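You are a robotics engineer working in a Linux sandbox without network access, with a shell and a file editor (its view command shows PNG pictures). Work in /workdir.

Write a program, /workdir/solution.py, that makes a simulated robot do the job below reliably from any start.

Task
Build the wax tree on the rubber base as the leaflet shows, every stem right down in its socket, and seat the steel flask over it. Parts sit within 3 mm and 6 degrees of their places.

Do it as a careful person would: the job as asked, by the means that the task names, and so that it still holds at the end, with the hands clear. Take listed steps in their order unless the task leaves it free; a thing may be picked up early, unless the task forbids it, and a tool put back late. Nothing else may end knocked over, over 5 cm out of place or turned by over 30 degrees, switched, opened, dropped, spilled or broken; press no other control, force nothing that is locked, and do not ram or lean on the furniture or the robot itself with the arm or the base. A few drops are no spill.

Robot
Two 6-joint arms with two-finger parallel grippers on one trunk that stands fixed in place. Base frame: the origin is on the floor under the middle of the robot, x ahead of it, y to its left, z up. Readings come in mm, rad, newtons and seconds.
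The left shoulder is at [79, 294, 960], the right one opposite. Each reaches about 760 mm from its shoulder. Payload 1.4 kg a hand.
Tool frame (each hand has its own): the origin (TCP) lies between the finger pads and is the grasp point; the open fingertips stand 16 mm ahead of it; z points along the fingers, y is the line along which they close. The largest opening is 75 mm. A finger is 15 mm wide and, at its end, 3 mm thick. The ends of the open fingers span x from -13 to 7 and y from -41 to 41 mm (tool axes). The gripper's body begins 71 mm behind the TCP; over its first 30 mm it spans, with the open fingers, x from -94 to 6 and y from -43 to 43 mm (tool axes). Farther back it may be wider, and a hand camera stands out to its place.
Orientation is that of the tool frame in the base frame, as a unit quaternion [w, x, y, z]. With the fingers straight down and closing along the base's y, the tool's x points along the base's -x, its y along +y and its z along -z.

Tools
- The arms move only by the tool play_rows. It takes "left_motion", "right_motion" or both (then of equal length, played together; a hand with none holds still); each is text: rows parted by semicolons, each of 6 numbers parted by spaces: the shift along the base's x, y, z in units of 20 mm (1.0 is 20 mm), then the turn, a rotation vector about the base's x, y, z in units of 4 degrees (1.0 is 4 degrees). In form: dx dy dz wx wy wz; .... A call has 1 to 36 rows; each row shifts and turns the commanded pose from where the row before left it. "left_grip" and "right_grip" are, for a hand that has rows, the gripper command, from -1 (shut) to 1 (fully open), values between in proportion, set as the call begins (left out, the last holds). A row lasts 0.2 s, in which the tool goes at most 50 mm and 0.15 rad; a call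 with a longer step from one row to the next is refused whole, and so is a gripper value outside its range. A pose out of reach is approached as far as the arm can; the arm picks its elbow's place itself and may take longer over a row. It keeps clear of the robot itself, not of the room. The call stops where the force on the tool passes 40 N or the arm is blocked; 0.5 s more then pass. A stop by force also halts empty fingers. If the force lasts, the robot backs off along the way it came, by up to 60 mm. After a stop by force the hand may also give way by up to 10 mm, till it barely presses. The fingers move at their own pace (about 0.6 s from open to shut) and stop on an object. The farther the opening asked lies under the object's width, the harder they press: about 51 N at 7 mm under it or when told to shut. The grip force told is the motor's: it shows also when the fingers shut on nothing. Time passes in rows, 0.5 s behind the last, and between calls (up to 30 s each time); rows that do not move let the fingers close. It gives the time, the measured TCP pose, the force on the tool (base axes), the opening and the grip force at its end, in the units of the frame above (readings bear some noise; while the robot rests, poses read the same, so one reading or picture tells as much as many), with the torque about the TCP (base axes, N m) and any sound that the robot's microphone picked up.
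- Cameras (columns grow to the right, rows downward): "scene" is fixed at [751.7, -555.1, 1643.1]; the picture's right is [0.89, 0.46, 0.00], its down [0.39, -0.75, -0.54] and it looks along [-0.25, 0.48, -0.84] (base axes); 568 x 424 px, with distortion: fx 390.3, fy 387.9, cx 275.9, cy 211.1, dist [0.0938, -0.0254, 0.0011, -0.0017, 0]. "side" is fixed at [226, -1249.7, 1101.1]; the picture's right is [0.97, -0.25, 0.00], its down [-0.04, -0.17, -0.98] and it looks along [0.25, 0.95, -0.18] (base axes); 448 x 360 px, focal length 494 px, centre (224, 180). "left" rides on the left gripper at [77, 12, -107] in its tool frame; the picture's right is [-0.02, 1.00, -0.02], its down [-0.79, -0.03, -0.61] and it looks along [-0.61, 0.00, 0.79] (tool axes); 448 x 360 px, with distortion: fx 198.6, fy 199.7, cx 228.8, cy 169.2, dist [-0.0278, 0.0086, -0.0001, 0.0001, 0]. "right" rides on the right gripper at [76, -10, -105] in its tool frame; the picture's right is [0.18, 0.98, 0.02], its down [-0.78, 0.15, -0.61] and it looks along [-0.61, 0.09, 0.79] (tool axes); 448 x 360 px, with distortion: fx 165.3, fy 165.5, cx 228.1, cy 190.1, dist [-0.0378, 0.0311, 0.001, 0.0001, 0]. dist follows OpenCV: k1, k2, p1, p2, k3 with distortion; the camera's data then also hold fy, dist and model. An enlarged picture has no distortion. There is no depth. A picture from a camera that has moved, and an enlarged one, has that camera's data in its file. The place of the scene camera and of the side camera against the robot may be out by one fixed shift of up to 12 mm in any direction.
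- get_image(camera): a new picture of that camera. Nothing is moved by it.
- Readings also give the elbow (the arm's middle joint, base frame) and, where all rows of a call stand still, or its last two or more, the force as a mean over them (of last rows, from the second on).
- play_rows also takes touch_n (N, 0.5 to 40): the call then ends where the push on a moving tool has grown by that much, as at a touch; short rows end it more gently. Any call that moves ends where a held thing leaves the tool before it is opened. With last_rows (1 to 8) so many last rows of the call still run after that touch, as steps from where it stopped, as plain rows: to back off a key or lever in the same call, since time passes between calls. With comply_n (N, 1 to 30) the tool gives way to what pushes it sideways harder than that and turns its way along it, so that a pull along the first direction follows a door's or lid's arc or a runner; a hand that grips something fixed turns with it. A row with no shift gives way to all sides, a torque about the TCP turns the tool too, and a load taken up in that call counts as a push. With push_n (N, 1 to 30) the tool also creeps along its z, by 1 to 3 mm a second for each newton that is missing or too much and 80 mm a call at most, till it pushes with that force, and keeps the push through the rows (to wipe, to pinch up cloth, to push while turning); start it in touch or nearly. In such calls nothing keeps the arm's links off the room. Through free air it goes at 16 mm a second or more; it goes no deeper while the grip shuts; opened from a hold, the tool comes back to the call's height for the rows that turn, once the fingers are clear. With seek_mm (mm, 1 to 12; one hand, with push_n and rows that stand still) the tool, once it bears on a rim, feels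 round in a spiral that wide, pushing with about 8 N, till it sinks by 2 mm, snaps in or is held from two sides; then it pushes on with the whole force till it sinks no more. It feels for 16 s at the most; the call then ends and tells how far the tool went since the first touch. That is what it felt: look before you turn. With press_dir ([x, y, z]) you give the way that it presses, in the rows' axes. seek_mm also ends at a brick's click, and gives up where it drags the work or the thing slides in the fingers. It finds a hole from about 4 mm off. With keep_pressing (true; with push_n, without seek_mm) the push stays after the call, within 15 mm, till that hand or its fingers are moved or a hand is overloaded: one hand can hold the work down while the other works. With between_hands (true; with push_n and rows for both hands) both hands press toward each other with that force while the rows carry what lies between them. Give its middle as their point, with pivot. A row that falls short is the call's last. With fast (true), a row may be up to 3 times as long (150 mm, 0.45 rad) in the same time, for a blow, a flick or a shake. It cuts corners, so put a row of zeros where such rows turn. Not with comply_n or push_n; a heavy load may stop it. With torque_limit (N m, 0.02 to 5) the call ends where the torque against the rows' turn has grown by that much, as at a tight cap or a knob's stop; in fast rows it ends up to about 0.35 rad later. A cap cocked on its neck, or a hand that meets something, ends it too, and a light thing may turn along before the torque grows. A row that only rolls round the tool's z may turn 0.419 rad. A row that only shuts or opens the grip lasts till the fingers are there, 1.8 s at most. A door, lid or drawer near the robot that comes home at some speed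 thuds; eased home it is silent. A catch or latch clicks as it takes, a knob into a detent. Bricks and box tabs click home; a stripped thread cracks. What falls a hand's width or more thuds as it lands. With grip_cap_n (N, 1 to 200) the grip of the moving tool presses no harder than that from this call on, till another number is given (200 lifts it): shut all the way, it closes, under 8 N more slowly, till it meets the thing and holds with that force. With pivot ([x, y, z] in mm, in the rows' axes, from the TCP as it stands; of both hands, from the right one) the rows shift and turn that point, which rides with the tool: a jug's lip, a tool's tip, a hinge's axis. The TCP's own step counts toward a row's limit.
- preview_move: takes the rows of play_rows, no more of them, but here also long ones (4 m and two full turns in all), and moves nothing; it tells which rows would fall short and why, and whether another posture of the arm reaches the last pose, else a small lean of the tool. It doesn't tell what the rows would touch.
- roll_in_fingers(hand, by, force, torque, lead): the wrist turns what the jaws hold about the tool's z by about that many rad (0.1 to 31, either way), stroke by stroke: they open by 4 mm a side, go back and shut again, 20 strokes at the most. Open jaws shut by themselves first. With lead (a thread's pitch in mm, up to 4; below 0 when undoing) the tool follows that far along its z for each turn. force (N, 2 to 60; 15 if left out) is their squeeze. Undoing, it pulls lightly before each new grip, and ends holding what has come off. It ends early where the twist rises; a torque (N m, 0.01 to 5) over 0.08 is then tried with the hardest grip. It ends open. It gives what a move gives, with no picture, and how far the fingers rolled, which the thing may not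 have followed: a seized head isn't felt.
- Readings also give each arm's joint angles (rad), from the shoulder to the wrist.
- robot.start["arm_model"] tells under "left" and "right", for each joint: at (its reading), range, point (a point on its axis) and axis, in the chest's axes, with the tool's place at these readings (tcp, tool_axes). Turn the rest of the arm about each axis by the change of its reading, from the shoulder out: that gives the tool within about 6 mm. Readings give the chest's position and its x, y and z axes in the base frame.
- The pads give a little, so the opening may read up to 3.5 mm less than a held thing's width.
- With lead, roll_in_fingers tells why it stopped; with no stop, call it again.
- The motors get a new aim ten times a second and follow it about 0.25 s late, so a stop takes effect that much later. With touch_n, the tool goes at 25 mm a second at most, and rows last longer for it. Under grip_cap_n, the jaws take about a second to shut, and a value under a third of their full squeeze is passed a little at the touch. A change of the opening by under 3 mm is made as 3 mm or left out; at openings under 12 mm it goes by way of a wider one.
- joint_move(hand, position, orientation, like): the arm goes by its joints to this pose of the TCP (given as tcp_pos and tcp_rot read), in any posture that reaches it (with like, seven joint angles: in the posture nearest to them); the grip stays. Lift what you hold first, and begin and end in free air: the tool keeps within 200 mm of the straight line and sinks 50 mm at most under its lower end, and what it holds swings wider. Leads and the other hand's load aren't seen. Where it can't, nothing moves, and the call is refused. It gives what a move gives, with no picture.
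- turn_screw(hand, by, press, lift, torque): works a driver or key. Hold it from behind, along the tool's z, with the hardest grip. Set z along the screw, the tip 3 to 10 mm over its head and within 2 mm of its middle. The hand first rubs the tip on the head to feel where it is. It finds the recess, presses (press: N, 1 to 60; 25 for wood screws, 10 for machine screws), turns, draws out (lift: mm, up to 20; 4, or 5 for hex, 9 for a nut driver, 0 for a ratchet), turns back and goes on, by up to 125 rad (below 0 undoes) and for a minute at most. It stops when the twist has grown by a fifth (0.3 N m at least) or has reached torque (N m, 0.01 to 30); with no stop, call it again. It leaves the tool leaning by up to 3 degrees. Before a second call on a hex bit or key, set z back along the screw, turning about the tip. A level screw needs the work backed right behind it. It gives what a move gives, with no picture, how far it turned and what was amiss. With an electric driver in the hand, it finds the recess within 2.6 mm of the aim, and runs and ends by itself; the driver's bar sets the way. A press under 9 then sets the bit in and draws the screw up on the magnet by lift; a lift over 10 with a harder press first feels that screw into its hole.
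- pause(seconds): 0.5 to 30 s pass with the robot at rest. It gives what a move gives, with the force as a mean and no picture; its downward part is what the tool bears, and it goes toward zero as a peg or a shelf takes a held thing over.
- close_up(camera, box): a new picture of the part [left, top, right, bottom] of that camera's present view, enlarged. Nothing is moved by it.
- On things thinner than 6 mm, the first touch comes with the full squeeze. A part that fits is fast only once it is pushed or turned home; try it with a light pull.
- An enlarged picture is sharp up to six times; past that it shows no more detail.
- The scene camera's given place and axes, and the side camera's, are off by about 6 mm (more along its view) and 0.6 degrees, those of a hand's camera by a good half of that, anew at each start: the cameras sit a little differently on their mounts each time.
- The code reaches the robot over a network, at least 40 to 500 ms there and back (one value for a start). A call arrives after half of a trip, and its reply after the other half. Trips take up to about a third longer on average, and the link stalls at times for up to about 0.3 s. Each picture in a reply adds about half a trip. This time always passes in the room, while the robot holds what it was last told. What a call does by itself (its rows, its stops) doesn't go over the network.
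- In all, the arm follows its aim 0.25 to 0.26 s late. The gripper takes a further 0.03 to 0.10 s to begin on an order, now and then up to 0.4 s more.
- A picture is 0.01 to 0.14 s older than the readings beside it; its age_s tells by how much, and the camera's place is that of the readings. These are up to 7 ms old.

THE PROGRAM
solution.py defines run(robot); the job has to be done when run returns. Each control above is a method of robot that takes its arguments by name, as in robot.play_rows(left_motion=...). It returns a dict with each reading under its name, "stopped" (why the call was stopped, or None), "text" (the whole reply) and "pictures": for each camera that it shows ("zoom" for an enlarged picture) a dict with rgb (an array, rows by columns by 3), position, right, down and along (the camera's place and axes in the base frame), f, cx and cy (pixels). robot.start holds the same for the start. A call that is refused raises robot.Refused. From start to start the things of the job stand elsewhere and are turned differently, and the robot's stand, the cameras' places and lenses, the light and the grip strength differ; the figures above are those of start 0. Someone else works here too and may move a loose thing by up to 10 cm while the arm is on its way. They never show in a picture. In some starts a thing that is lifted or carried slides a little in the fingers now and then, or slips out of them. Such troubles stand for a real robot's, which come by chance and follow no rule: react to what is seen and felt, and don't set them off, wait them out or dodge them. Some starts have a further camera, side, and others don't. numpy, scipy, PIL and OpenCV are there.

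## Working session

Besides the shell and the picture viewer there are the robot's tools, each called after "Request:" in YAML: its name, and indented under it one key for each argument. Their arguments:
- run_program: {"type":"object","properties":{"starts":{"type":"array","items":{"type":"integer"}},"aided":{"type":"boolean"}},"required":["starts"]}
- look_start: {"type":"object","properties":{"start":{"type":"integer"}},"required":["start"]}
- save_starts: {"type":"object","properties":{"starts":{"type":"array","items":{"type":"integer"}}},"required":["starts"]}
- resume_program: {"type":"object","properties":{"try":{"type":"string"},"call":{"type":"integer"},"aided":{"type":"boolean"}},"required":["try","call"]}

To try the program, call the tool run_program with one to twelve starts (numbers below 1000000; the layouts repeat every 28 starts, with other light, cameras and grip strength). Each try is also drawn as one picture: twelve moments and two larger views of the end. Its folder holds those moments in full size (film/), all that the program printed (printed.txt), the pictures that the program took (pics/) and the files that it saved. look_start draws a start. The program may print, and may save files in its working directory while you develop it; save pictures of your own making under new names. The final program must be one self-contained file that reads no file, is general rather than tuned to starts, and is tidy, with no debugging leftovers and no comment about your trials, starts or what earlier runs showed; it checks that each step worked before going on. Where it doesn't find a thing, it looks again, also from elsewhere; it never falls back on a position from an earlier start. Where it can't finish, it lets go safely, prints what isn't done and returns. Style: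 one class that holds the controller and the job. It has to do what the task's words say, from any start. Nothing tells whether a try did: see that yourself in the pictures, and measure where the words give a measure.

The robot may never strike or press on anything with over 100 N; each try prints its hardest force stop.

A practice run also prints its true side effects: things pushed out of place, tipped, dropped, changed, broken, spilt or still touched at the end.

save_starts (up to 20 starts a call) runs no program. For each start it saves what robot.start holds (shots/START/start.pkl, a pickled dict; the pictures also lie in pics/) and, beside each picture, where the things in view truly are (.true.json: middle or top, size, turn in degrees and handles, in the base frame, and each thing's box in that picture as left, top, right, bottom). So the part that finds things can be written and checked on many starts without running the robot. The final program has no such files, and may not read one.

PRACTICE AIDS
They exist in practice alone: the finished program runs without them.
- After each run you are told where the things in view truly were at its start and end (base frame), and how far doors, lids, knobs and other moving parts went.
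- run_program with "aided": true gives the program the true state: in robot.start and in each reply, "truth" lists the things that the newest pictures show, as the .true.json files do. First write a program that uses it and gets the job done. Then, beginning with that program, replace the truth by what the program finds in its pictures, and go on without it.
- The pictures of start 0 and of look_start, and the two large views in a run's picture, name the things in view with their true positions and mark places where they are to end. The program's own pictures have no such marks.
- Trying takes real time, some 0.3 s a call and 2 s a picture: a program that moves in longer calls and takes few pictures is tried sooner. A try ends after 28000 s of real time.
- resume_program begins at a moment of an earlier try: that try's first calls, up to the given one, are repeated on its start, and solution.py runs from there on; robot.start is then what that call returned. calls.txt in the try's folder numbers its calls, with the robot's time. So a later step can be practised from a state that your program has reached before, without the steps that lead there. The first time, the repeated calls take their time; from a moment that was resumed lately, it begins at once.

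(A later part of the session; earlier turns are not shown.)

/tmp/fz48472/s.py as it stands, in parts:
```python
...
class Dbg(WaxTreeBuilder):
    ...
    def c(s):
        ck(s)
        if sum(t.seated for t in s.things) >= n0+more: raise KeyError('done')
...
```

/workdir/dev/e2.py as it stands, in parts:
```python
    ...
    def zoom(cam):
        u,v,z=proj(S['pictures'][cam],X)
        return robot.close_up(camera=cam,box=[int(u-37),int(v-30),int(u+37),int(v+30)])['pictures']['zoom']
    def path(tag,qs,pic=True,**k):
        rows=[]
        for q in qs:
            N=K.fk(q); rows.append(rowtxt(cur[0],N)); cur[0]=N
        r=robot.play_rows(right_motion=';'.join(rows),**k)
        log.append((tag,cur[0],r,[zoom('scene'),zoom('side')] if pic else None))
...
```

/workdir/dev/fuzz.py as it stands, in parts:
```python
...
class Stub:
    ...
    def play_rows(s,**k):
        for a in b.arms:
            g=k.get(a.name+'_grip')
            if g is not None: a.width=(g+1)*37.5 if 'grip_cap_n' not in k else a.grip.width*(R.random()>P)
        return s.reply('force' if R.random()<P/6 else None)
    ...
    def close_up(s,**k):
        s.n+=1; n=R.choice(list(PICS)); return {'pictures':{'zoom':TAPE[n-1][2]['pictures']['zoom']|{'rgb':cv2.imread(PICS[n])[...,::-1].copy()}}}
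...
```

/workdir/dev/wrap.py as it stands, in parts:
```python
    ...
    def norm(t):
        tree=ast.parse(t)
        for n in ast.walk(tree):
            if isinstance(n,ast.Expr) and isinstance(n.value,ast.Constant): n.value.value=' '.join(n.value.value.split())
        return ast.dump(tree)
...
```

View /workdir/v/a.png

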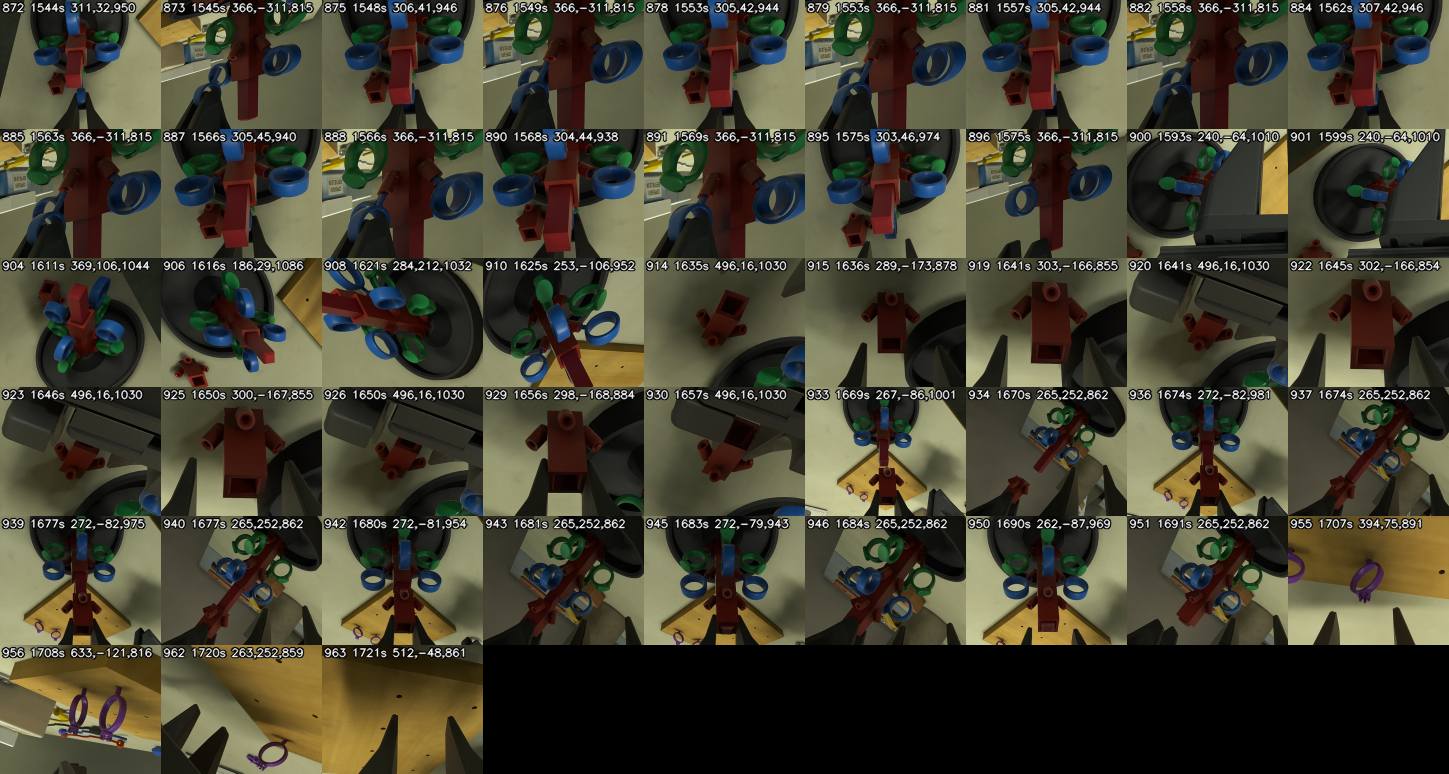

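```bash
cd /workdir && awk '$2>900 && $2<1300 && $1%20==0{printf "%s:%ss ", $1, $2}' runs/071_start157/calls.txt; python3 dev/pics.py 157 10 0.33 1 520-740
```

```text
520:923.3s 540:973.8s 560:997.0s 580:1029.9s 600:1060.1s 620:1094.6s 640:1129.6s 660:1158.2s 680:1187.1s 700:1225.5s 720:1275.0s /workdir/runs/071_start157 51 3818 3818
```

View /workdir/v/a.png

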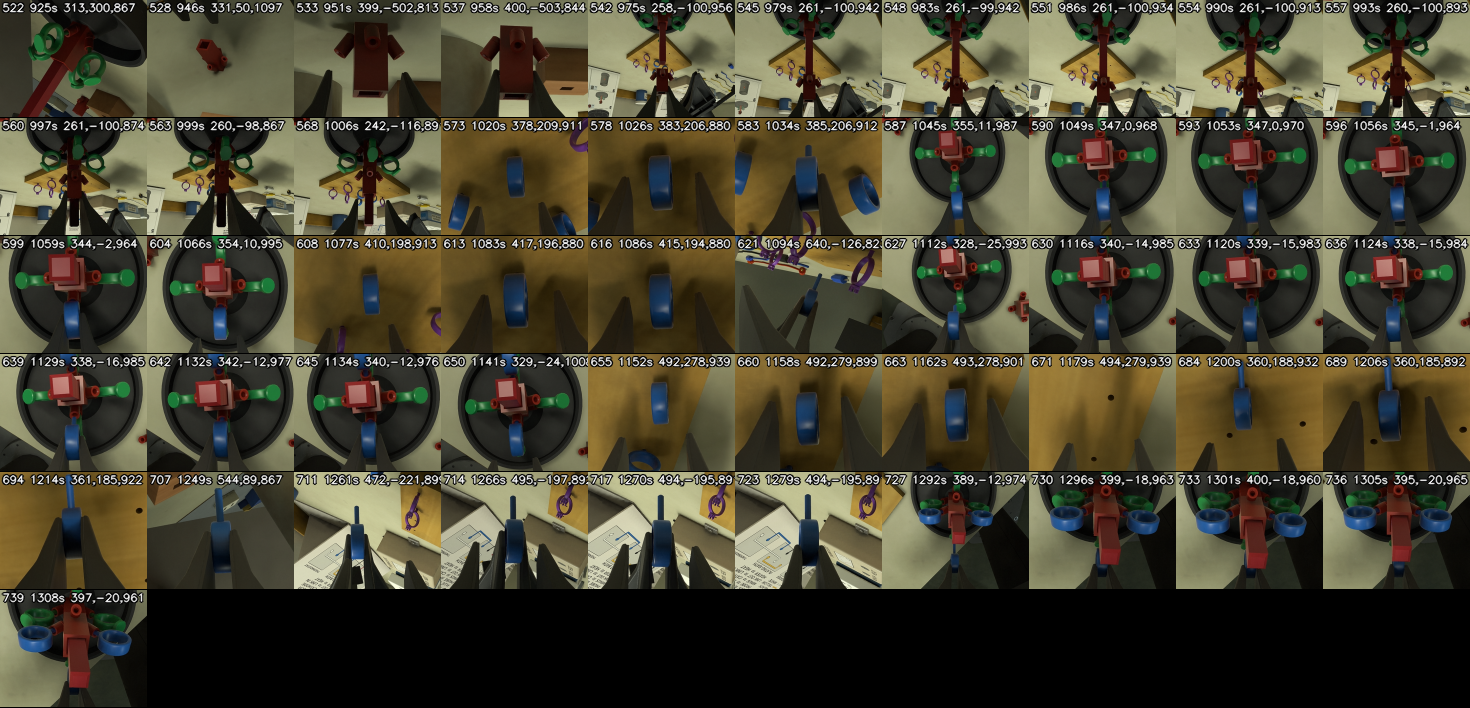

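```bash
cd /workdir && sed -n 652,686p runs/071_start157/calls.txt | tr '\n' ';'; python3 dev/pics.py 157 4 0.8 2 655-685; sed -n 60,150p src/h_hand.py
```

```text
652 1143.2 s play_rows;653 1146.0 s play_rows;654 1152.3 s play_rows;655 1152.5 s close_up;656 1152.9 s close_up;657 1153.7 s close_up;658 1154.1 s close_up;659 1158.0 s play_rows;660 1158.2 s close_up;661 1158.6 s close_up;662 1161.9 s play_rows;663 1162.1 s close_up;664 1162.5 s close_up;665 1164.3 s play_rows;666 1165.3 s joint_move;667 1168.2 s play_rows;668 1169.8 s play_rows;669 1177.1 s play_rows;670 1179.5 s play_rows;671 1179.8 s close_up;672 1180.1 s close_up;673 1180.6 s close_up;674 1180.9 s close_up;675 1181.3 s close_up;676 1181.6 s close_up;677 1181.9 s close_up;678 1186.4 s close_up;679 1186.8 s close_up;680 1187.1 s close_up;681 1189.2 s play_rows;682 1195.5 s play_rows;683 1200.5 s play_rows;684 1200.7 s close_up;685 1201.0 s close_up;686 1201.8 s close_up;/workdir/runs/071_start157 10 3818 3818
        """Leaves a tight place by the way that was noted for it. A laden arm strays, so it takes a long way in stages."""
        way, arm.way_out = arm.way_out, None
        stages = 0 if way is None else 5 if self.is_laden(arm) and np.linalg.norm(way) > 50 else 1
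        for stage in range(stages):
            self.make_up(arm, 0.7 * bool(stage))
            self.slide(arm, shift(way / stages) @ tool_at(arm, arm.goal), 3 + np.linalg.norm(way) / 40)
            if stages > 1: log("  stage lag", difference(tool_at(arm, arm.goal) @ arm.load.T, self.world(arm.load))[:3].round(1))  # DEV

    def dock(self, arm, thing, grip):
        """Brings open fingers round a part. Gives how far they are off the grip, between the pads."""
        def off_by(height, strict=False):
            self.unsettle(thing, 0.5)
            self.observe(arm, thing, strict=strict)
            miss = difference(shift(height * Z) @ self.world(thing) @ grip.T @ shift(10 * Z), arm.T @ shift(10 * Z))
            log(f"  dock [{self.robot.n}]", height, miss[:3].round(1), (miss[3:] / DEG).round(), "F", arm.force.round())  # DEV
            return miss

        tolerance = np.r_[np.array([1.3, 1.8, 1.3]) * max(thing.kind.catch, 1 if grip.width else 1.6), np.full(3, 0.1 if grip.rough else 0.06)]
        self.snags.append(self.world(arm.camera)[:3, 3])
        miss = off_by(0, self.failures < 4) + STANDOFF * np.eye(6)[2]
        if np.any(np.abs(miss) > [20, 20, 20, 0.35, 0.35, 0.35]) or not self.has_room(arm, thing, self.world(thing) @ grip.T, grip.width, grip.opening):
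            raise RuntimeError(f"the {thing.kind.name} lies otherwise than it seemed")
        hover, back = grip.hover, Z if grip.hover else -arm.T[:3, 2]
        run_up, unloaded = run_up_for(arm, self.world(thing) @ grip.T, 12 * back), arm.force
        arm.way_out = STANDOFF * back
        self.make_up(arm, 1)
        trim, up, short = arm.trim, np.r_[arm.T[2, :3], 0, 0, 0], 0
        for attempt in range(10):
            self.come_again(arm, shift(hover * Z) @ self.world(thing) @ grip.T, run_up)
            miss, push = off_by(hover), (arm.force - unloaded) @ back
            if np.all(np.abs(miss - up * np.clip(up @ miss, -hover / 4, hover / 4)) < tolerance * (1 + 0.12 * attempt + (push > 6))):
                if hover:
                    self.slide(arm, shift(-(hover + grip.press + short + up @ miss) * Z) @ tool_at(arm, arm.goal), 2)
                if hover * grip.width:  # a ring rocks under shut fingertips, so they are not checked again
                    miss = off_by(0)
                    short = np.clip(up @ miss, 0, 3)
                if not hover * grip.width or np.all(np.abs(miss - up * np.clip(up @ miss, -grip.press, 0)) < tolerance * [2, 1.6, 2 + grip.press * (0.25 + 0.1 * attempt), 2, 2, 2]):
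                    self.snags.pop()
                    return miss
                if up @ miss > 7:
                    break
            elif push > 8 or np.linalg.norm(arm.motion[:3, :6] @ (arm.trim - trim)) > 18:
                break
            else:
                self.make_up(arm, 0.7)
        raise RuntimeError(f"the {arm.name} hand does not get round the {thing.kind.name}")

    def shut(self, arm, squeeze):
        self.follow(arm, 4 * [arm.goal], **{f"{arm.name}_grip": -1.0, "grip_cap_n": squeeze})

    def grasp(self, arm, thing, grip):
        """Shuts a hand that stands off a part on it. A hub is brittle, so a second hand shuts on it more gently."""
        miss, arm.grip, arm.tries = self.dock(arm, thing, grip), grip, 0
        self.shut(arm, thing.kind.squeeze * (0.4 if thing.kind is HUB and thing is arm.other.load else 1))
        log("  closed", arm.width, self.reply[f"{arm.name}_gripper_force"])  # DEV
        if not 0.35 * grip.width < arm.width < grip.width + (7 if grip.rough or thing.kind in BULKY else 0.5):
            self.doubted.append(thing)
            self.release(arm)
            raise RuntimeError(f"the {arm.name} hand did not get hold of the {thing.kind.name}")
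        free = np.array([1, 0, 1, 0, 1, 0])  # the pads leave these as they were
        T = inverse(nudge(grip.T @ shift(10 * Z), miss * free) @ shift(-10 * Z))
        J = adjoint(inverse(T)) @ (free[:, None] * self.relation(arm, thing)[1])
        self.assume(thing, arm, T, J @ self.doubt @ J.T + spread(0.3, grip.rough * np.array([4, 10, 4])))
        arm.load, thing.seat, thing.seated, thing.handled = thing, None, False, True
        self.unsettle(thing, 3)

    def approach(self, arm, thing, grip, lift):
        """Brings a hand to where it stands off a part, and the other hand to watch."""
        T = self.world(thing) @ grip.T
        log("PICK" if grip.width else "DRAW", thing.kind.name, self.middle(thing).round(), arm.name, round(grip.width, 1), inverse(grip.T)[:3, 2:].T.ravel().round(1), "pitch", round(np.arcsin(min(-T[2, 2], 1)) / DEG), *[lift.round()] * (not grip.width))  # DEV
        self.set_opening(arm, grip.width + grip.opening)
        sight = T[:3, :3] @ unit(arm.mount[:3, 3])
        self.arrive(arm, [T @ shift(-STANDOFF * Z), shift(lift) @ T, T], apply(T, 10 * Z), [(thing, self.world(thing))], skew(sight))
        if thing.parent is self.bench and thing.kind not in BULKY:
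            self.check_turn(thing)

    def draw(self, thing, arm, hook, pull):
        """Moves a ring with the fingertips, bearing down on it harder after each failure, and looks where it has got to."""
        self.approach(arm, thing, hook, pull)
        thing.handled |= not thing.rest.holder
        self.dock(arm, thing, hook)
        start, force = tool_at(arm, arm.goal), -0.5 * bool(hook.hover) * np.clip(self.failures, 1, 5) * Z
        for T in (start, shift(pull) @ start):
            self.slide(arm, pressing(arm, T, apply(T, 16 * Z), force), 3)
            log("  pressed", (arm.T[:3, 3] - T[:3, 3]).round(1), arm.force.round())  # DEV
        self.relax(arm)
        self.back_out(arm)
        before = thing.T
        self.lose(thing)
        self.search(thing.kind)
        thing.checked = thing.found and np.dot(gap(before, thing.T), (1, 50)) > 15
```

View /workdir/v/a.png

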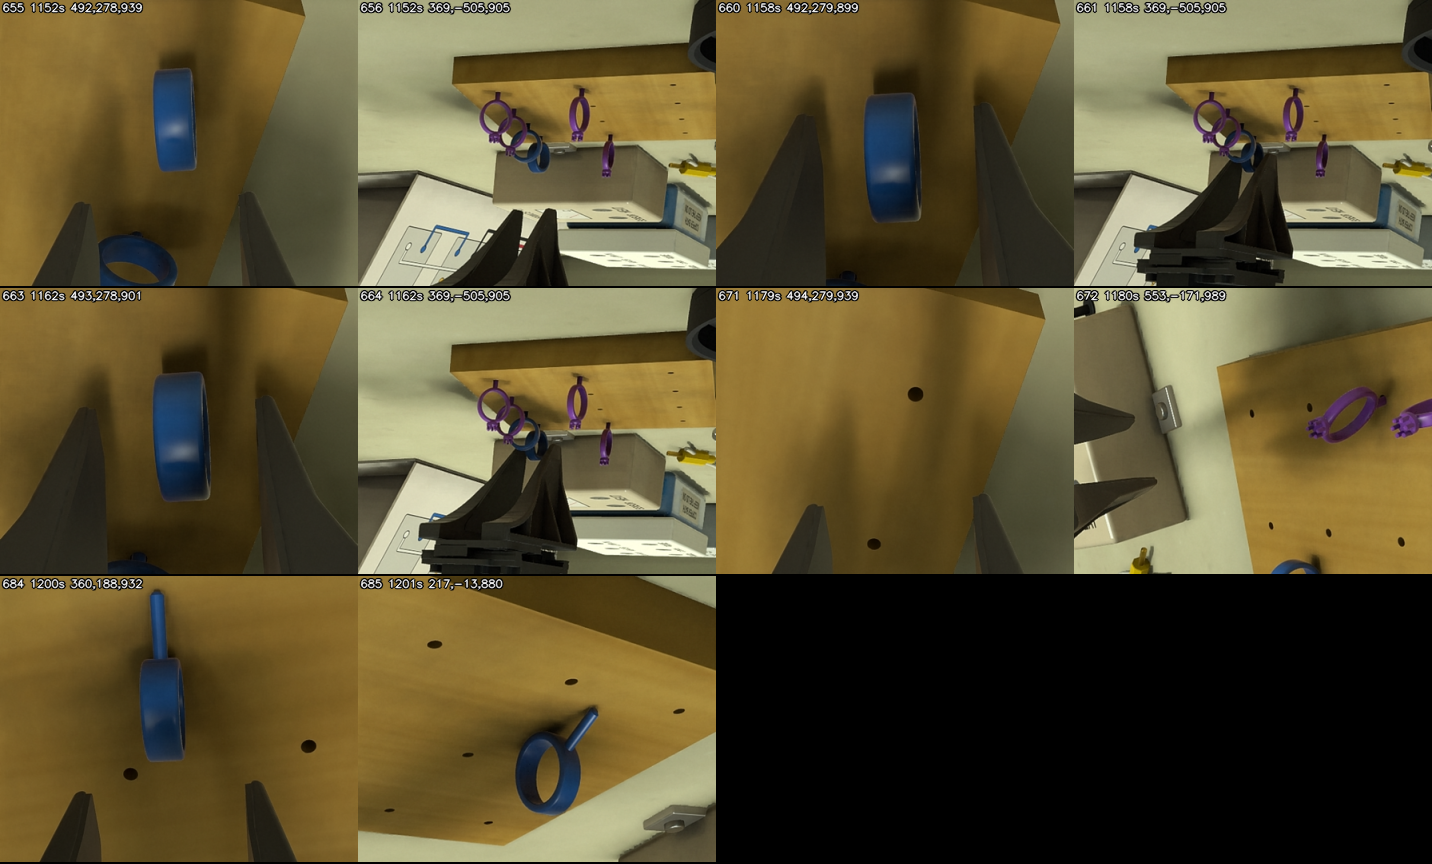

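```bash
cd /workdir && sed -n 58,126p src/g_move.py; cat > solution.py <<'EOF'
def run(robot):
    print(robot.start["text"][:1800])
EOF
```

```text
            if room.min() > min(8, room[0] - 1.5, max(room[-1], -14 * self.is_laden(arm)) - 1.5) and cost < best[0]:
                best = cost, path
        return best[1]

    # ------------------------------------------------------------ moving

    def play(self, arm, aims, **options):
        """Sends postures as rows. The robot rounds each row, so the sum of what was sent is kept."""
        rows = []
        for T in tool_at(arm, np.array(aims)):
            distance, angle = gap(arm.sent, T)
            for left in range(int(max(distance / 48, angle / 0.145)) + 1, 0, -1):
                step, spin = np.round((T[:3, 3] - arm.sent[:3, 3]) / left, 1), np.round(rotvec(T @ inverse(arm.sent)) / left, 3)
                arm.sent = pose((turn(spin) @ arm.sent)[:3, :3], arm.sent[:3, 3] + step)
                rows.append(" ".join(f"{value:.6f}" for value in np.r_[step / 20, spin / (4 * DEG)]))
        for first in range(0, len(rows), 36):
            reply = self.robot.play_rows(**{f"{arm.name}_motion": ";".join(rows[first:first + 36])}, **options)
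            self.take_readings(reply)
            self.reply = reply  # DEV
            reason = reply["stopped"] or next((value for key, value in reply.items() if "out of reach" in key), None)
            if reason:
                self.start_afresh(arm, reply)
                raise RuntimeError(f"the {arm.name} arm was stopped: {reason}")

    def start_afresh(self, arm, reply):
        """After a stop it is unknown how far the command had got, so it is set to where the arm is."""
        arm.sent = tool_pose(reply, arm.name)
        with contextlib.suppress(self.robot.Refused):
            self.take_readings(self.robot.joint_move(hand=arm.name, position=reply[f"{arm.name}_tcp_pos"], orientation=reply[f"{arm.name}_tcp_rot"],
                                                     like=reply[f"{arm.name}_joint angles"]))
        self.relax(arm)

    def relax(self, arm):
        """Makes the place where an arm has come to rest its goal, so that it presses on nothing."""
        arm.goal, arm.trim, arm.lead = arm.q, arm.read - arm.q, np.zeros(6)

    def follow(self, arm, postures, **options):
        """Moves through postures, one a row, leading each joint by as much as its friction holds it back."""
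        if overreach(arm, np.array(postures)) > max(0.07, overreach(arm, arm.goal) + 0.03):
            raise RuntimeError(f"the {arm.name} arm does not reach that far")
        aims = []
        for q in postures:
            friction = arm.friction * [1, stretch(arm, q) / stretch(arm, arm.home), 1, 1, 1, 1]
            arm.lead, arm.goal = np.clip(arm.lead + 4 * (q - arm.goal), -friction, friction), q
            aims.append(np.clip(q + arm.lead + arm.trim, arm.ends[0] + 0.015, arm.ends[1] - 0.015))
        self.play(arm, aims + aims[-1:], **options)

    def slide(self, arm, T, pace=4.0):
        self.follow(arm, straight_path(arm, tool_at(arm, arm.goal), T, pace))

    def wiggle(self, arm, about, radius, twist):
        """Spirals the tool out and in again round the z of a frame, twisting to and fro about it."""
        T, share = tool_at(arm, arm.goal), np.linspace(0, 1, 30)
        waves = np.sin(np.pi * share) ** 0.5 * np.array([np.cos(8 * np.pi * share), np.sin(8 * np.pi * share), np.sin(6 * np.pi * share)])
        self.follow(arm, [joints(arm, nudge(about, np.r_[radius * x, radius * y, 0, 0, 0, twist * z]) @ inverse(about) @ T) for x, y, z in waves.T])

    def set_opening(self, arm, width):
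        self.follow(arm, [arm.goal], **{f"{arm.name}_grip": float(np.clip(width / 37.5 - 1, -1, 1))})

    def measure_friction(self, arm):
        """Comes to one posture from both sides: half the difference is what each joint's friction holds back."""
        swing, stops = np.array([0.05, -0.05, 0.06, -0.06, -0.06, 0.06]), []
        self.follow(arm, np.linspace(arm.goal, arm.home, 5))
        for side in (1, -1, 1, -1):
            self.follow(arm, [arm.home + side * share * swing for share in (0.5, 1, 1, *np.linspace(1, 0, 8))])
            stops.append(side * arm.read)
        arm.friction = np.abs(np.mean(stops, axis=0))

    def take_post(self, arm, focus, across, distance=190, rival=None, groups=(), scenery=(), loads=()):
```

Request:
resume_program:
  try: "071_start157"
  call: 665

```text
start 157: the program ran to its end; ended at 1164 s after 0 calls; force stops 1, the hardest at 758 N; side effects: tree crown0 on the floor; picture: runs/072_start157/film.png
truly, at the start (base frame, mm): rubber sprue base middle [544.0, -108.0, 752.0], turned -101.0 degrees; square wax sprue middle [477.0, -247.0, 810.0], turned 146.0 degrees; wax sprue hub middle [460.0, -376.0, 758.0], turned 57.0 degrees; signet ring pattern middle [615.0, 78.0, 745.0], turned 62.0 degrees; signet ring pattern middle [443.0, -113.0, 745.0], turned 22.0 degrees; signet ring pattern middle [672.0, 255.0, 745.0], turned 139.0 degrees; signet ring pattern middle [547.0, -3.0, 745.0], turned -70.0 degrees; wax sprue hub middle [376.0, -210.0, 758.0], turned 114.0 degrees; wide band pattern middle [470.0, 160.0, 766.0], turned -31.0 degrees; wide band pattern middle [522.0, 204.0, 766.0], turned -71.0 degrees; wide band pattern middle [470.0, 116.0, 766.0], turned 121.0 degrees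; wide band pattern middle [522.0, 160.0, 766.0], turned -1.0 degrees; wax sprue hub middle [371.0, -81.0, 758.0], turned 139.0 degrees; solitaire pattern middle [470.0, 204.0, 767.0], turned 96.0 degrees; solitaire pattern middle [470.0, 72.0, 767.0], turned 106.0 degrees; solitaire pattern middle [522.0, 116.0, 767.0], turned 16.0 degrees
truly, at the end (base frame, mm): rubber sprue base middle [351.0, 0.0, 752.0], turned -136.0 degrees; square wax sprue middle [351.0, 0.0, 808.0], turned 135.0 degrees; wax sprue hub middle [351.0, 0.0, 814.0], turned 46.0 degrees; signet ring pattern middle [367.0, -17.0, 785.0], turned -46.0 degrees; signet ring pattern middle [335.0, -16.0, 785.0], turned 44.0 degrees; signet ring pattern middle [335.0, 16.0, 785.0], turned 134.0 degrees; signet ring pattern middle [367.0, 16.0, 785.0], turned 44.0 degrees; wax sprue hub middle [351.0, 0.0, 780.0], turned 134.0 degrees; wide band pattern middle [366.0, 15.0, 818.0], turned 46.0 degrees; wide band pattern middle [578.0, 69.0, 750.0], turned -89.0 degrees; wide band pattern middle [336.0, -16.0, 818.0], turned 46.0 degrees; wide band pattern middle [445.0, 176.0, 766.0], turned -7.0 degrees; wax sprue hub middle [371.0, -81.0, 758.0], turned 139.0 degrees; solitaire pattern middle [662.0, -49.0, 744.0], turned -132.0 degrees; solitaire pattern middle [523.0, 116.0, 767.0], turned -42.0 degrees; solitaire pattern middle [523.0, 72.0, 767.0], turned -92.0 degrees
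clock: 1164.3
left_tcp_pos: [525.3, 252.2, 853.2]
left_tcp_rot: [-0.064, 0.564, 0.803, 0.181]
left_ft_force: [0.6, -0.3, -2.9]
left_mean force: [-0.43, -3.01, 12.41]
left_wrist_torque: [-0.01, -0.02, -0.1]
left_gripper_width: 15.6
left_gripper_force: 0.1
left_joint angles: [0.307, 0.977, 0.0, 0.993, 1.187, 1.957, -0.915]
left_elbow: [287.9, 227.8, 1108.0]
right_tcp_pos: [421.5, -378.9, 917.9]
right_tcp_rot: [0.444, -0.482, 0.726, 0.208]
right_ft_force: [-0.1, -1.1, 0.1]
right_mean force: [0.02, 0.88, -1.21]
right_wrist_torque: [0.03, -0.06, -0.02]
right_gripper_width: 28.5
right_gripper_force: 0.1
right_joint angles: [-0.543, 0.34, 0.0, 1.848, 0.948, 0.546, -1.712]
right_elbow: [152.9, -356.0, 1209.1]
left joints allow a turn about the tool's z of: [1.047, -2.967]
chest position: [-0.1, -0.0, 960.0]
chest axes: [[1.0, -0.0001, 0.0001], [0.0001, 1.0, 0.0], [-0.0001, 0.0, 1.0]]
heard: thud, thud
stops so far: 1, the hardest at 758 N
stopped in row 1 (left hand): the force on the tool passed its limit at 758 N (the readings are from after the stop); the commanded pose is now the measured one
```

```bash
cd /workdir && cat > solution.py <<'EOF'
import cv2
def run(robot):
    s=robot.start; print(s["left_tcp_pos"],s["left_gripper_width"],s["left_ft_force"])
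    for w in (20,17,14,11,0):
        r=robot.play_rows(left_motion=";".join(3*["0 0 0 0 0 0"]),left_grip=w/37.5-1,grip_cap_n=20)
        print(w,r["clock"],r["left_tcp_pos"],r["left_gripper_width"],r["left_gripper_force"],r["left_ft_force"],r["stopped"])
        robot.close_up(camera="left",box=[150,110,310,270])
        if r["stopped"]: break
EOF
```

```text
(no output)
```

Request:
resume_program:
  try: "071_start157"
  call: 664

```text
start 157: the program ran to its end; ended at 1171 s after 10 calls; force stops 0; side effects: tree wide1 is still touched; picture: runs/073_start157/film.png
truly, at the start (base frame, mm): rubber sprue base middle [544.0, -108.0, 752.0], turned -101.0 degrees; square wax sprue middle [477.0, -247.0, 810.0], turned 146.0 degrees; wax sprue hub middle [460.0, -376.0, 758.0], turned 57.0 degrees; signet ring pattern middle [615.0, 78.0, 745.0], turned 62.0 degrees; signet ring pattern middle [443.0, -113.0, 745.0], turned 22.0 degrees; signet ring pattern middle [672.0, 255.0, 745.0], turned 139.0 degrees; signet ring pattern middle [547.0, -3.0, 745.0], turned -70.0 degrees; wax sprue hub middle [376.0, -210.0, 758.0], turned 114.0 degrees; wide band pattern middle [470.0, 160.0, 766.0], turned -31.0 degrees; wide band pattern middle [522.0, 204.0, 766.0], turned -71.0 degrees; wide band pattern middle [470.0, 116.0, 766.0], turned 121.0 degrees; wide band pattern middle [522.0, 160.0, 766.0], turned -1.0 degrees; wax sprue hub middle [371.0, -81.0, 758.0], turned 139.0 degrees; solitaire pattern middle [470.0, 204.0, 767.0], turned 96.0 degrees; solitaire pattern middle [470.0, 72.0, 767.0], turned 106.0 degrees; solitaire pattern middle [522.0, 116.0, 767.0], turned 16.0 degrees
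truly, at the end (base frame, mm): rubber sprue base middle [351.0, 0.0, 752.0], turned -136.0 degrees; square wax sprue middle [351.0, 0.0, 808.0], turned 135.0 degrees; wax sprue hub middle [351.0, 0.0, 814.0], turned 46.0 degrees; signet ring pattern middle [367.0, -17.0, 785.0], turned -46.0 degrees; signet ring pattern middle [335.0, -16.0, 785.0], turned 44.0 degrees; signet ring pattern middle [335.0, 16.0, 785.0], turned 134.0 degrees; signet ring pattern middle [367.0, 16.0, 785.0], turned 44.0 degrees; wax sprue hub middle [351.0, 0.0, 780.0], turned 134.0 degrees; wide band pattern middle [366.0, 15.0, 818.0], turned 46.0 degrees; wide band pattern middle [521.0, 204.0, 766.0], turned -71.0 degrees; wide band pattern middle [336.0, -16.0, 818.0], turned 46.0 degrees; wide band pattern middle [522.0, 160.0, 766.0], turned -1.0 degrees; wax sprue hub middle [371.0, -81.0, 758.0], turned 139.0 degrees; solitaire pattern middle [470.0, 204.0, 767.0], turned 96.0 degrees; solitaire pattern middle [470.0, 72.0, 767.0], turned 106.0 degrees; solitaire pattern middle [522.0, 116.0, 767.0], turned 16.0 degrees
[518.7, 202.0, 790.9] 26.6 [-0.6, 0.8, 0.3]
20 1164.1 [517.3, 202.8, 786.9] 20.1 0.0 [-1.4, 1.2, 1.3] None
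17 1165.8 [517.5, 202.9, 786.9] 17.1 0.1 [-1.0, 0.4, 0.5] None
14 1167.5 [517.6, 202.9, 786.9] 14.1 0.1 [-0.1, -0.2, 0.9] None
11 1169.2 [517.6, 202.9, 786.9] 11.0 0.1 [-1.0, 0.4, 1.3] None
0 1171.0 [518.3, 203.1, 787.3] 7.6 39.8 [-0.8, -0.2, 0.3] None
```

```bash
cd /workdir && grep -n "^FINGER" -A3 src/b_kinds.py | cut -c1-200; sed -n 175,184p src/b_kinds.py; sed -n 1,42p src/i_plan.py; sed -n 24,38p src/g_move.py; grep -n "def bulk" -A48 src/d_arm.py; cat > solution.py <<'EOF'
import cv2
def run(robot):
    s=robot.start; print(s["left_tcp_pos"],s["left_gripper_width"],s["left_ft_force"])
    robot.close_up(camera="left",box=[110,140,350,360])
    for w in (None,0):
        r=robot.play_rows(left_motion=";".join(5*["0 0 0 0 0 0"]),**({} if w is None else dict(left_grip=w/37.5-1,grip_cap_n=20)))
        print(w,r["clock"],r["left_tcp_pos"],r["left_gripper_width"],r["left_gripper_force"],r["left_ft_force"],r["stopped"])
        robot.close_up(camera="left",box=[110,140,350,360])
        if r["stopped"]: break
EOF
```

```text
12:FINGER = np.array([(-71, -94, 26), (-56, -96, 26), (-52, -58.3, 25.5), (-25, -34.8, 13.7), (-10.2, -22.7, 7.7),
13-                   (14, -4.5, 3.2), (16, -2, 2.7)])  # at each z: the least x and the thickness
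14-
15-
def cheapest(kind, grips, costs):
    """The best of a kind's grips in a table of costs by twin and grip."""
    twin, k = np.unravel_index(costs.argmin(), costs.shape)
    return Record(**{key: column[k] for key, column in vars(grips).items()} | {"T": kind.twins[twin] @ grips.T[k]})


@functools.lru_cache
def fingers(width, margin=0):
    """The two fingers at an opening, in the tool's frame, with a margin round the pads."""
    hollows = (4.8, 4.8, 2.5, 1.3, 0, 0, 0)
    # ------------------------------------------------------------ choosing grips and places

    def vary(self, costs):
        """Costs, upset the more the more steps have just failed, so that the next try differs."""
        return costs + min(self.failures, 4) * (2 * self.random.random() + self.random.random(np.shape(costs)))

    def snag_costs(self, eyes):
        """What it costs to have a hand's camera near where it was when one of the last steps failed."""
        return sum(8 * np.exp(-np.sum((eyes[..., :3, 3] - snag) ** 2, axis=-1) / 50 ** 2) for snag in self.snags[-8:])

    def grip_costs(self, arm, tools, widths, cost, lift, opening, obstacles, held=False, wary=False):
        """Adds what it costs to have the tool at each pose, to come or go with open fingers and to lift.

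        A grip that is held already may do with smaller margins. A wary hand keeps out of
        room that has not been seen to be free, unless looking again and again has not helped.
        """
        stages = joints(arm, np.array([tools, tools @ shift(-STANDOFF * Z), shift(lift) @ tools]))
        spare, deepest = leeway(arm, stages).min(0), 5 + 15 * max(self.failures - 1, 0) if wary else np.inf
        cost = cost + np.where(spare > 0.02 - 0.06 * held, 0.25 / np.maximum(spare, 0.02), np.inf)
        if wary:
            cost = cost + self.snag_costs(tools @ shift(-STANDOFF * Z) @ arm.mount)
        for q, weight in zip(stages, (10 if wary else 15, 5, 3)):
            live = np.isfinite(cost)
            if live.any():
                spans = [np.broadcast_to(span, live.shape)[live] for span in (widths, widths + opening)]
                room, dip = self.clearance(bulk(arm, q[live], *spans), obstacles)
                cost[live] += np.where((room > 1 - 1.5 * held) & (dip < deepest), weight / np.clip(room, 1, 25), np.inf) + np.sqrt(dip)
        return cost

    def has_room(self, arm, thing, T, width, opening, slack=1):
        """Whether a hand can get to a pose round a part that is not quite where it was planned."""
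        q = joints(arm, T)
        return leeway(arm, q) > -0.05 * slack and self.clearance(bulk(arm, q, width, width + opening), self.obstacles(thing))[0][0] > -0.5 * slack ** 2

    def lift_for(self, thing):
        return (45 if thing.kind is FLASK else 30) * Z if thing.parent is self.bench else (thing.seat.clear + 20) * self.world(thing)[:3, 2]

    def taking_costs(self, arm, thing, T, lift=30 * Z, gone=()):
        kind, grips = thing.kind, thing.kind.grips
        costs = np.where(grips.rough & (self.is_in_rack(thing) or thing.parent in self.things), np.inf, own_costs(kind))
        return self.grip_costs(arm, T @ kind.twins[:, None] @ grips.T, grips.width, costs, lift, grips.opening, self.obstacles(thing, *gone), wary=True)


    def clearance(self, body, obstacles, rival=None):
        """For each posture of an arm: its distance from what is known, and how deep it dips into what is not."""
        hand = hand_studs(body)
        room = np.minimum((self.headroom(hand) + GRAZE).min(1), (self.headroom(body.balls) - body.radii).min(1) - 3)
        room = np.minimum(room, trunk_distance(body))
        if rival:
            room = np.minimum(room, arms_distance(body, rival))
            obstacles = obstacles + list(hand_studs(rival))
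        for points in obstacles:
            middle = points.mean(0)
            near = hand_distance(body, [middle])[:, 0] < np.linalg.norm(points - middle, axis=1).max() + np.where(room > 0, 30, -np.inf)
            room[near] = np.minimum(room[near], hand_distance(body, points, near).min(1))
        if obstacles:
            room = np.minimum(room, arm_distance(body, np.vstack(obstacles)) - 5)
126:def bulk(arm, q, narrow, wide):
127-    """The room that an arm takes in each of several postures while its fingers move between two openings."""
128-    frames = links(arm, np.atleast_2d(q))
129-    carriers = frames[:, arm.ball_links]
130-    balls = np.einsum("nkij,kj->nki", carriers[..., :3, :3], arm.ball_points) + carriers[..., :3, 3]
131-    narrow, wide = (np.broadcast_to(width, len(frames))[:, None] for width in (narrow, wide))
132-    return Record(T=frames[:, 6], balls=balls, radii=arm.ball_radii, narrow=narrow, wide=wide)
133-
134-
135-def hand_studs(body):
136-    """Points on the fingers and the palm."""
137-    side = np.r_[np.sign(FINGER_STUDS[:, 1]), np.zeros(len(PALM_STUDS))]
138-    return apply(body.T, np.vstack([FINGER_STUDS, PALM_STUDS]) + (side * (body.wide / 2 - 10))[..., None] * Y)
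139-
140-
141-def box_distance(dx, dy, dz):
142-    outside = np.sqrt(np.maximum(dx, 0) ** 2 + np.maximum(dy, 0) ** 2 + np.maximum(dz, 0) ** 2)
143-    return outside + np.minimum(np.maximum(np.maximum(dx, dy), dz), 0)
144-
145-
146-def hand_distance(body, points, which=slice(None)):
147-    """Distance of each point from the fingers and the palm, for each posture."""
148-    x, y, z = np.moveaxis(apply(inverse(body.T[which]), points), -1, 0)
149-    y, least, thickness = np.abs(y), np.interp(z, FINGER[:, 0], FINGER[:, 1]), np.interp(z, FINGER[:, 0], FINGER[:, 2])
150-    finger = box_distance(np.maximum(0.77 * (least - x), x - 7),
151-                          np.maximum(body.narrow[which] / 2 - y, y - body.wide[which] / 2 - thickness), np.maximum(z - 16, -71 - z))
152-    return np.minimum(finger, box_distance(*[np.maximum(low - v, v - high) for v, low, high in zip((x, y, z), *PALM)]))
153-
154-
155-def open_hand(T, width, opening):
156-    """Hands at poses T whose fingers move between a width and that much more."""
157-    return Record(T=T, narrow=np.reshape(width, (-1, 1)), wide=np.reshape(width + opening, (-1, 1)))
158-
159-
160-@functools.lru_cache
161-def own_costs(kind):
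162-    """What each grip costs by itself. It is no good if more of the hand than its pads touches the part."""
163-    grips, points = kind.grips, studs(kind.shape, kind.shape.radius / 12)
164-    spare = np.minimum(grips.opening - 9, 10)
165-    hands = open_hand(grips.T, grips.width + grips.opening - spare, spare)
166-    room = np.min([hand_distance(hands, share).min(1) for share in np.array_split(points, 16)], axis=0)
167-    return grips.cost + np.where(room > 1.2, 3 / np.clip(room, 1, 3), np.inf)
168-
169-
170-@functools.cache
171-def relay_costs(kind):
172-    """What it costs to set a part down from each grip and to fetch it anew: more if the hand can't lay it down as it should lie."""
173-    dive = (kind.rests[0].T @ kind.twins[:, None] @ kind.grips.T)[..., 2, 2].min(0)
174-    return RELAY_COST * np.interp(dive, (-0.6, -0.3), (1, 2))
```

Request:
resume_program:
  try: "071_start157"
  call: 664

```text
start 157: the program ran to its end; ended at 1168 s after 5 calls; force stops 0; side effects: tree wide1 is still touched; picture: runs/074_start157/film.png
truly, at the start (base frame, mm): rubber sprue base middle [544.0, -108.0, 752.0], turned -101.0 degrees; square wax sprue middle [477.0, -247.0, 810.0], turned 146.0 degrees; wax sprue hub middle [460.0, -376.0, 758.0], turned 57.0 degrees; signet ring pattern middle [615.0, 78.0, 745.0], turned 62.0 degrees; signet ring pattern middle [443.0, -113.0, 745.0], turned 22.0 degrees; signet ring pattern middle [672.0, 255.0, 745.0], turned 139.0 degrees; signet ring pattern middle [547.0, -3.0, 745.0], turned -70.0 degrees; wax sprue hub middle [376.0, -210.0, 758.0], turned 114.0 degrees; wide band pattern middle [470.0, 160.0, 766.0], turned -31.0 degrees; wide band pattern middle [522.0, 204.0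, 766.0], turned -71.0 degrees; wide band pattern middle [470.0, 116.0, 766.0], turned 121.0 degrees; wide band pattern middle [522.0, 160.0, 766.0], turned -1.0 degrees; wax sprue hub middle [371.0, -81.0, 758.0], turned 139.0 degrees; solitaire pattern middle [470.0, 204.0, 767.0], turned 96.0 degrees; solitaire pattern middle [470.0, 72.0, 767.0], turned 106.0 degrees; solitaire pattern middle [522.0, 116.0, 767.0], turned 16.0 degrees
truly, at the end (base frame, mm): rubber sprue base middle [351.0, 0.0, 752.0], turned -136.0 degrees; square wax sprue middle [351.0, 0.0, 808.0], turned 135.0 degrees; wax sprue hub middle [351.0, 0.0, 814.0], turned 46.0 degrees; signet ring pattern middle [367.0, -17.0, 785.0], turned -46.0 degrees; signet ring pattern middle [335.0, -16.0, 785.0], turned 44.0 degrees; signet ring pattern middle [335.0, 16.0, 785.0], turned 134.0 degrees; signet ring pattern middle [367.0, 16.0, 785.0], turned 44.0 degrees; wax sprue hub middle [351.0, 0.0, 780.0], turned 134.0 degrees; wide band pattern middle [366.0, 15.0, 818.0], turned 46.0 degrees; wide band pattern middle [521.0, 204.0, 766.0], turned -72.0 degrees; wide band pattern middle [336.0, -16.0, 818.0], turned 46.0 degrees; wide band pattern middle [520.0, 160.0, 766.0], turned -1.0 degrees; wax sprue hub middle [371.0, -81.0, 758.0], turned 139.0 degrees; solitaire pattern middle [469.0, 204.0, 767.0], turned 96.0 degrees; solitaire pattern middle [470.0, 72.0, 767.0], turned 106.0 degrees; solitaire pattern middle [522.0, 116.0, 767.0], turned 16.0 degrees
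[518.8, 202.3, 790.9] 26.6 [-0.3, 0.0, 0.7]
None 1164.7 [518.8, 202.3, 790.8] 26.6 0.0 [-1.7, -0.3, 0.0] None
0 1167.7 [517.8, 203.0, 787.2] 7.6 40.1 [-2.9, 0.3, 0.2] None
```

```bash
cd /workdir && cp final_071.py solution.py && python3 - <<'EOF'
import cv2,glob,numpy as np
f=sorted(glob.glob('runs/074_start157/pics/*zoom.png'))[-3:]; print(f)
a=np.hstack([cv2.resize(cv2.imread(x),(440,400)) for x in f])
import os
calls=[l.split() for l in open('runs/071_start157/calls.txt')]; files=sorted(glob.glob('runs/071_start157/pics/*_zoom.png'),key=lambda f:int(os.path.basename(f).split('_')[0]))
F=dict(zip([int(c[0]) for c in calls if c[3]=='close_up'],files))
def crop(n):
    im=cv2.imread(F[n]); h,w=im.shape[:2]; return cv2.resize(im[int(.3*h):int(.75*h),int(.25*w):int(.65*w)],(440,400),interpolation=cv2.INTER_CUBIC)[::-1,::-1]
cv2.imwrite('v/a.png',np.vstack([a,np.hstack([crop(656),crop(661),crop(664)])]))
EOF
```

```text
['runs/074_start157/pics/721_zoom.png', 'runs/074_start157/pics/723_zoom.png', 'runs/074_start157/pics/725_zoom.png']
```

View /workdir/v/a.png

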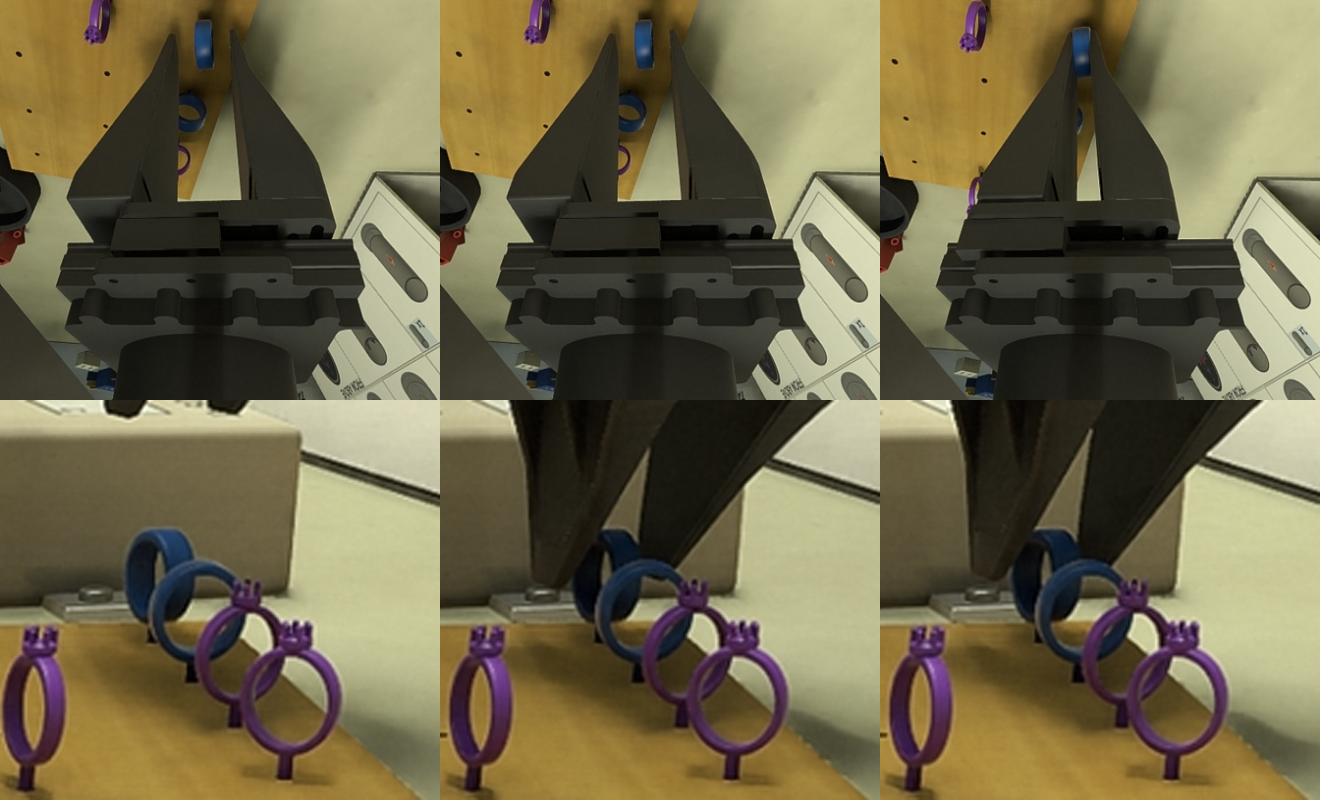

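```bash
cd /workdir && cat > /tmp/s.py <<'EOF'
import pickle,glob,numpy as np
rows=[];stops=[];other=[]
for d in sorted(glob.glob('runs/0[4-6]*_start*')):
    try: st,T=pickle.load(open(d+'/tape.pkl','rb'))
    except Exception as e: continue
    if len(T)<500: continue
    prev=st
    for n,(name,k,r) in enumerate(T,1):
        if isinstance(r,str) or 'left_tcp_pos' not in r: continue
        if name=='play_rows':
            a='left' if 'left_motion' in k else 'right'; m=np.array([[float(x) for x in row.split()] for row in k[a+'_motion'].split(';')])
            dp=np.array(r[a+'_tcp_pos'])-prev[a+'_tcp_pos']
            if r.get('stopped'): stops.append((d[5:],n,k.get(a+'_grip'),len(m),r['stopped'][:75],r[a+'_gripper_width']))
            elif k.get(a+'_grip')==-1 and 'grip_cap_n' in k: rows.append((d[5:],n,np.abs(m).max(),dp,r[a+'_gripper_width'],k['grip_cap_n'],r[a+'_gripper_force'],prev[a+'_gripper_width']))
            elif a+'_grip' in k and np.abs(m).max()<0.02: other.append((dp,r[a+'_gripper_width']-prev[a+'_gripper_width'],prev[a+'_gripper_force']))
        prev=r
D=np.array([r[3] for r in rows]); print(len(rows),'dz pct',np.percentile(D[:,2],[0,0.5,2,10,50,90,98,100]).round(1),'|d|',np.percentile(np.linalg.norm(D,axis=1),[50,90,98,100]).round(1),'max row',np.percentile([r[2] for r in rows],[50,90,100]))
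O=np.array([o[0] for o in other if o[1]<-3 and o[2]<2]); print('free closing',len(O),np.percentile(O[:,2],[0,2,10,50,90,100]).round(1))
for s in stops: print(s)
for r in sorted(rows,key=lambda r:r[3][2])[:14]: print(r[0],r[1],r[3].round(1),r[4:])
EOF
python3 /tmp/s.py
```

```text
2001 dz pct [-9.8 -4.5 -3.8 -2.3 -0.2  0.8  1.4  5.3] |d| [ 1.7  3.3  4.4 10.1] max row [0. 0. 0.]
free closing 580 [-6.5 -2.  -1.1  0.   1.6  5.1]
('042_start72', 301, None, 34, 'stopped in row 8 (left hand): the held thing left the tool; the commanded p', 0.0)
('042_start83', 131, None, 24, 'stopped in row 10 (right hand): the held thing left the tool; the commanded', 0.0)
('042_start84', 630, -1.0, 5, 'stopped in row 1 (left hand): the force on the tool passed its limit at 56 ', 8.5)
('042_start84', 651, -1.0, 5, 'stopped in row 1 (left hand): the force on the tool passed its limit at 67 ', 8.0)
('049_start89', 1047, None, 12, 'stopped in row 12 (right hand): the held thing left the tool; the commanded', 0.3)
('049_start93', 1254, None, 36, 'stopped in row 19 (left hand): the held thing left the tool; the commanded ', 0.0)
('050_start105', 126, None, 10, 'stopped in row 7 (left hand): the held thing left the tool; the commanded p', 0.0)
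('050_start105', 230, None, 36, 'stopped in row 10 (right hand): the held thing left the tool; the commanded', 0.0)
('050_start105', 585, None, 32, 'stopped in row 30 (left hand): the held thing left the tool; the commanded ', 0.0)
('050_start106', 545, None, 34, 'stopped in row 9 (left hand): the held thing left the tool; the commanded p', 0.0)
('050_start93', 623, None, 36, 'stopped in row 16 (right hand): the held thing left the tool; the commanded', 0.0)
('057_start114', 719, None, 31, 'stopped in row 7 (left hand): the held thing left the tool; the commanded p', 0.4)
('057_start131', 359, -1.0, 5, 'stopped in row 1 (right hand): the force on the tool passed its limit at 40', 2.3)
('060_start12', 640, -1.0, 5, 'stopped in row 1 (right hand): the force on the tool passed its limit at 40', 1.6)
('060_start12', 963, None, 17, 'stopped in row 9 (left hand): the force on the tool passed its limit at 40 ', 0.0)
('060_start12', 1006, None, 17, 'stopped in row 9 (left hand): the force on the tool passed its limit at 40 ', 0.0)
('060_start122', 251, None, 10, 'stopped in row 4 (right hand): the held thing left the tool; the commanded ', 0.0)
('063_start12', 479, None, 26, 'stopped in row 26 (left hand): the force on the tool passed its limit at 40', 0.0)
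('064_start126', 702, None, 10, 'stopped in row 6 (left hand): the held thing left the tool; the commanded p', 0.0)
('064_start133', 394, None, 22, 'stopped in row 14 (right hand): the held thing left the tool; the commanded', 0.0)
('064_start134', 184, None, 10, 'stopped in row 10 (left hand): the held thing left the tool; the commanded ', 0.0)
('064_start134', 1024, None, 21, 'stopped in row 10 (left hand): the held thing left the tool; the commanded ', 0.0)
('064_start139', 447, None, 10, 'stopped in row 4 (left hand): the held thing left the tool; the commanded p', 0.0)
('064_start25', 923, None, 22, 'stopped in row 12 (right hand): the held thing left the tool; the commanded', 0.0)
('065_start142', 471, -1.0, 5, 'stopped in row 1 (left hand): the force on the tool passed its limit at 40 ', 4.9)
('065_start143', 237, None, 31, 'stopped in row 30 (left hand): the held thing left the tool; the commanded ', 0.0)
('065_start143', 1155, None, 26, 'stopped in row 7 (right hand): the held thing left the tool; the commanded ', 0.0)
('065_start150', 479, None, 30, 'stopped in row 18 (left hand): the held thing left the tool; the commanded ', 0.0)
('065_start151', 284, None, 36, 'stopped in row 36 (right hand): the held thing left the tool; the commanded', 0.0)
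064_start25 889 [-2.4 -0.7 -9.8] (15.8, 8, 9.6, 40.8)
050_start94 975 [-0.1  0.7 -5.6] (15.7, 8, 6.9, 41.5)
065_start142 529 [-1.7  1.  -5.5] (1.8, 20, 18.6, 16.6)
050_start93 1000 [-1.3 -0.5 -5.4] (15.8, 8, 8.1, 40.8)
042_start79 1246 [-1.3 -0.4 -5.3] (7.6, 20, 45.4, 26.6)
065_start145 341 [ 0.2 -0.1 -5.2] (9.6, 20, 16.8, 30.0)
064_start25 950 [-1.9  0.7 -5.1] (35.0, 8, 8.2, 54.7)
042_start76 583 [-1.7  1.2 -4.8] (9.2, 20, 34.8, 29.8)
065_start148 1065 [-1.1  0.  -4.7] (4.9, 20, 21.6, 25.5)
065_start141 858 [-2.5  1.1 -4.6] (5.1, 20, 19.8, 25.5)
042_start78 815 [-1.6  0.6 -4.5] (7.6, 20, 35.6, 26.4)
050_start93 1096 [-1.8 -0.4 -4.5] (15.8, 8, 9.9, 40.5)
065_start142 863 [-1.3  0.5 -4.5] (5.2, 20, 17.8, 25.5)
057_start136 640 [-0.7  0.9 -4.4] (7.8, 20, 17.0, 28.5)
```

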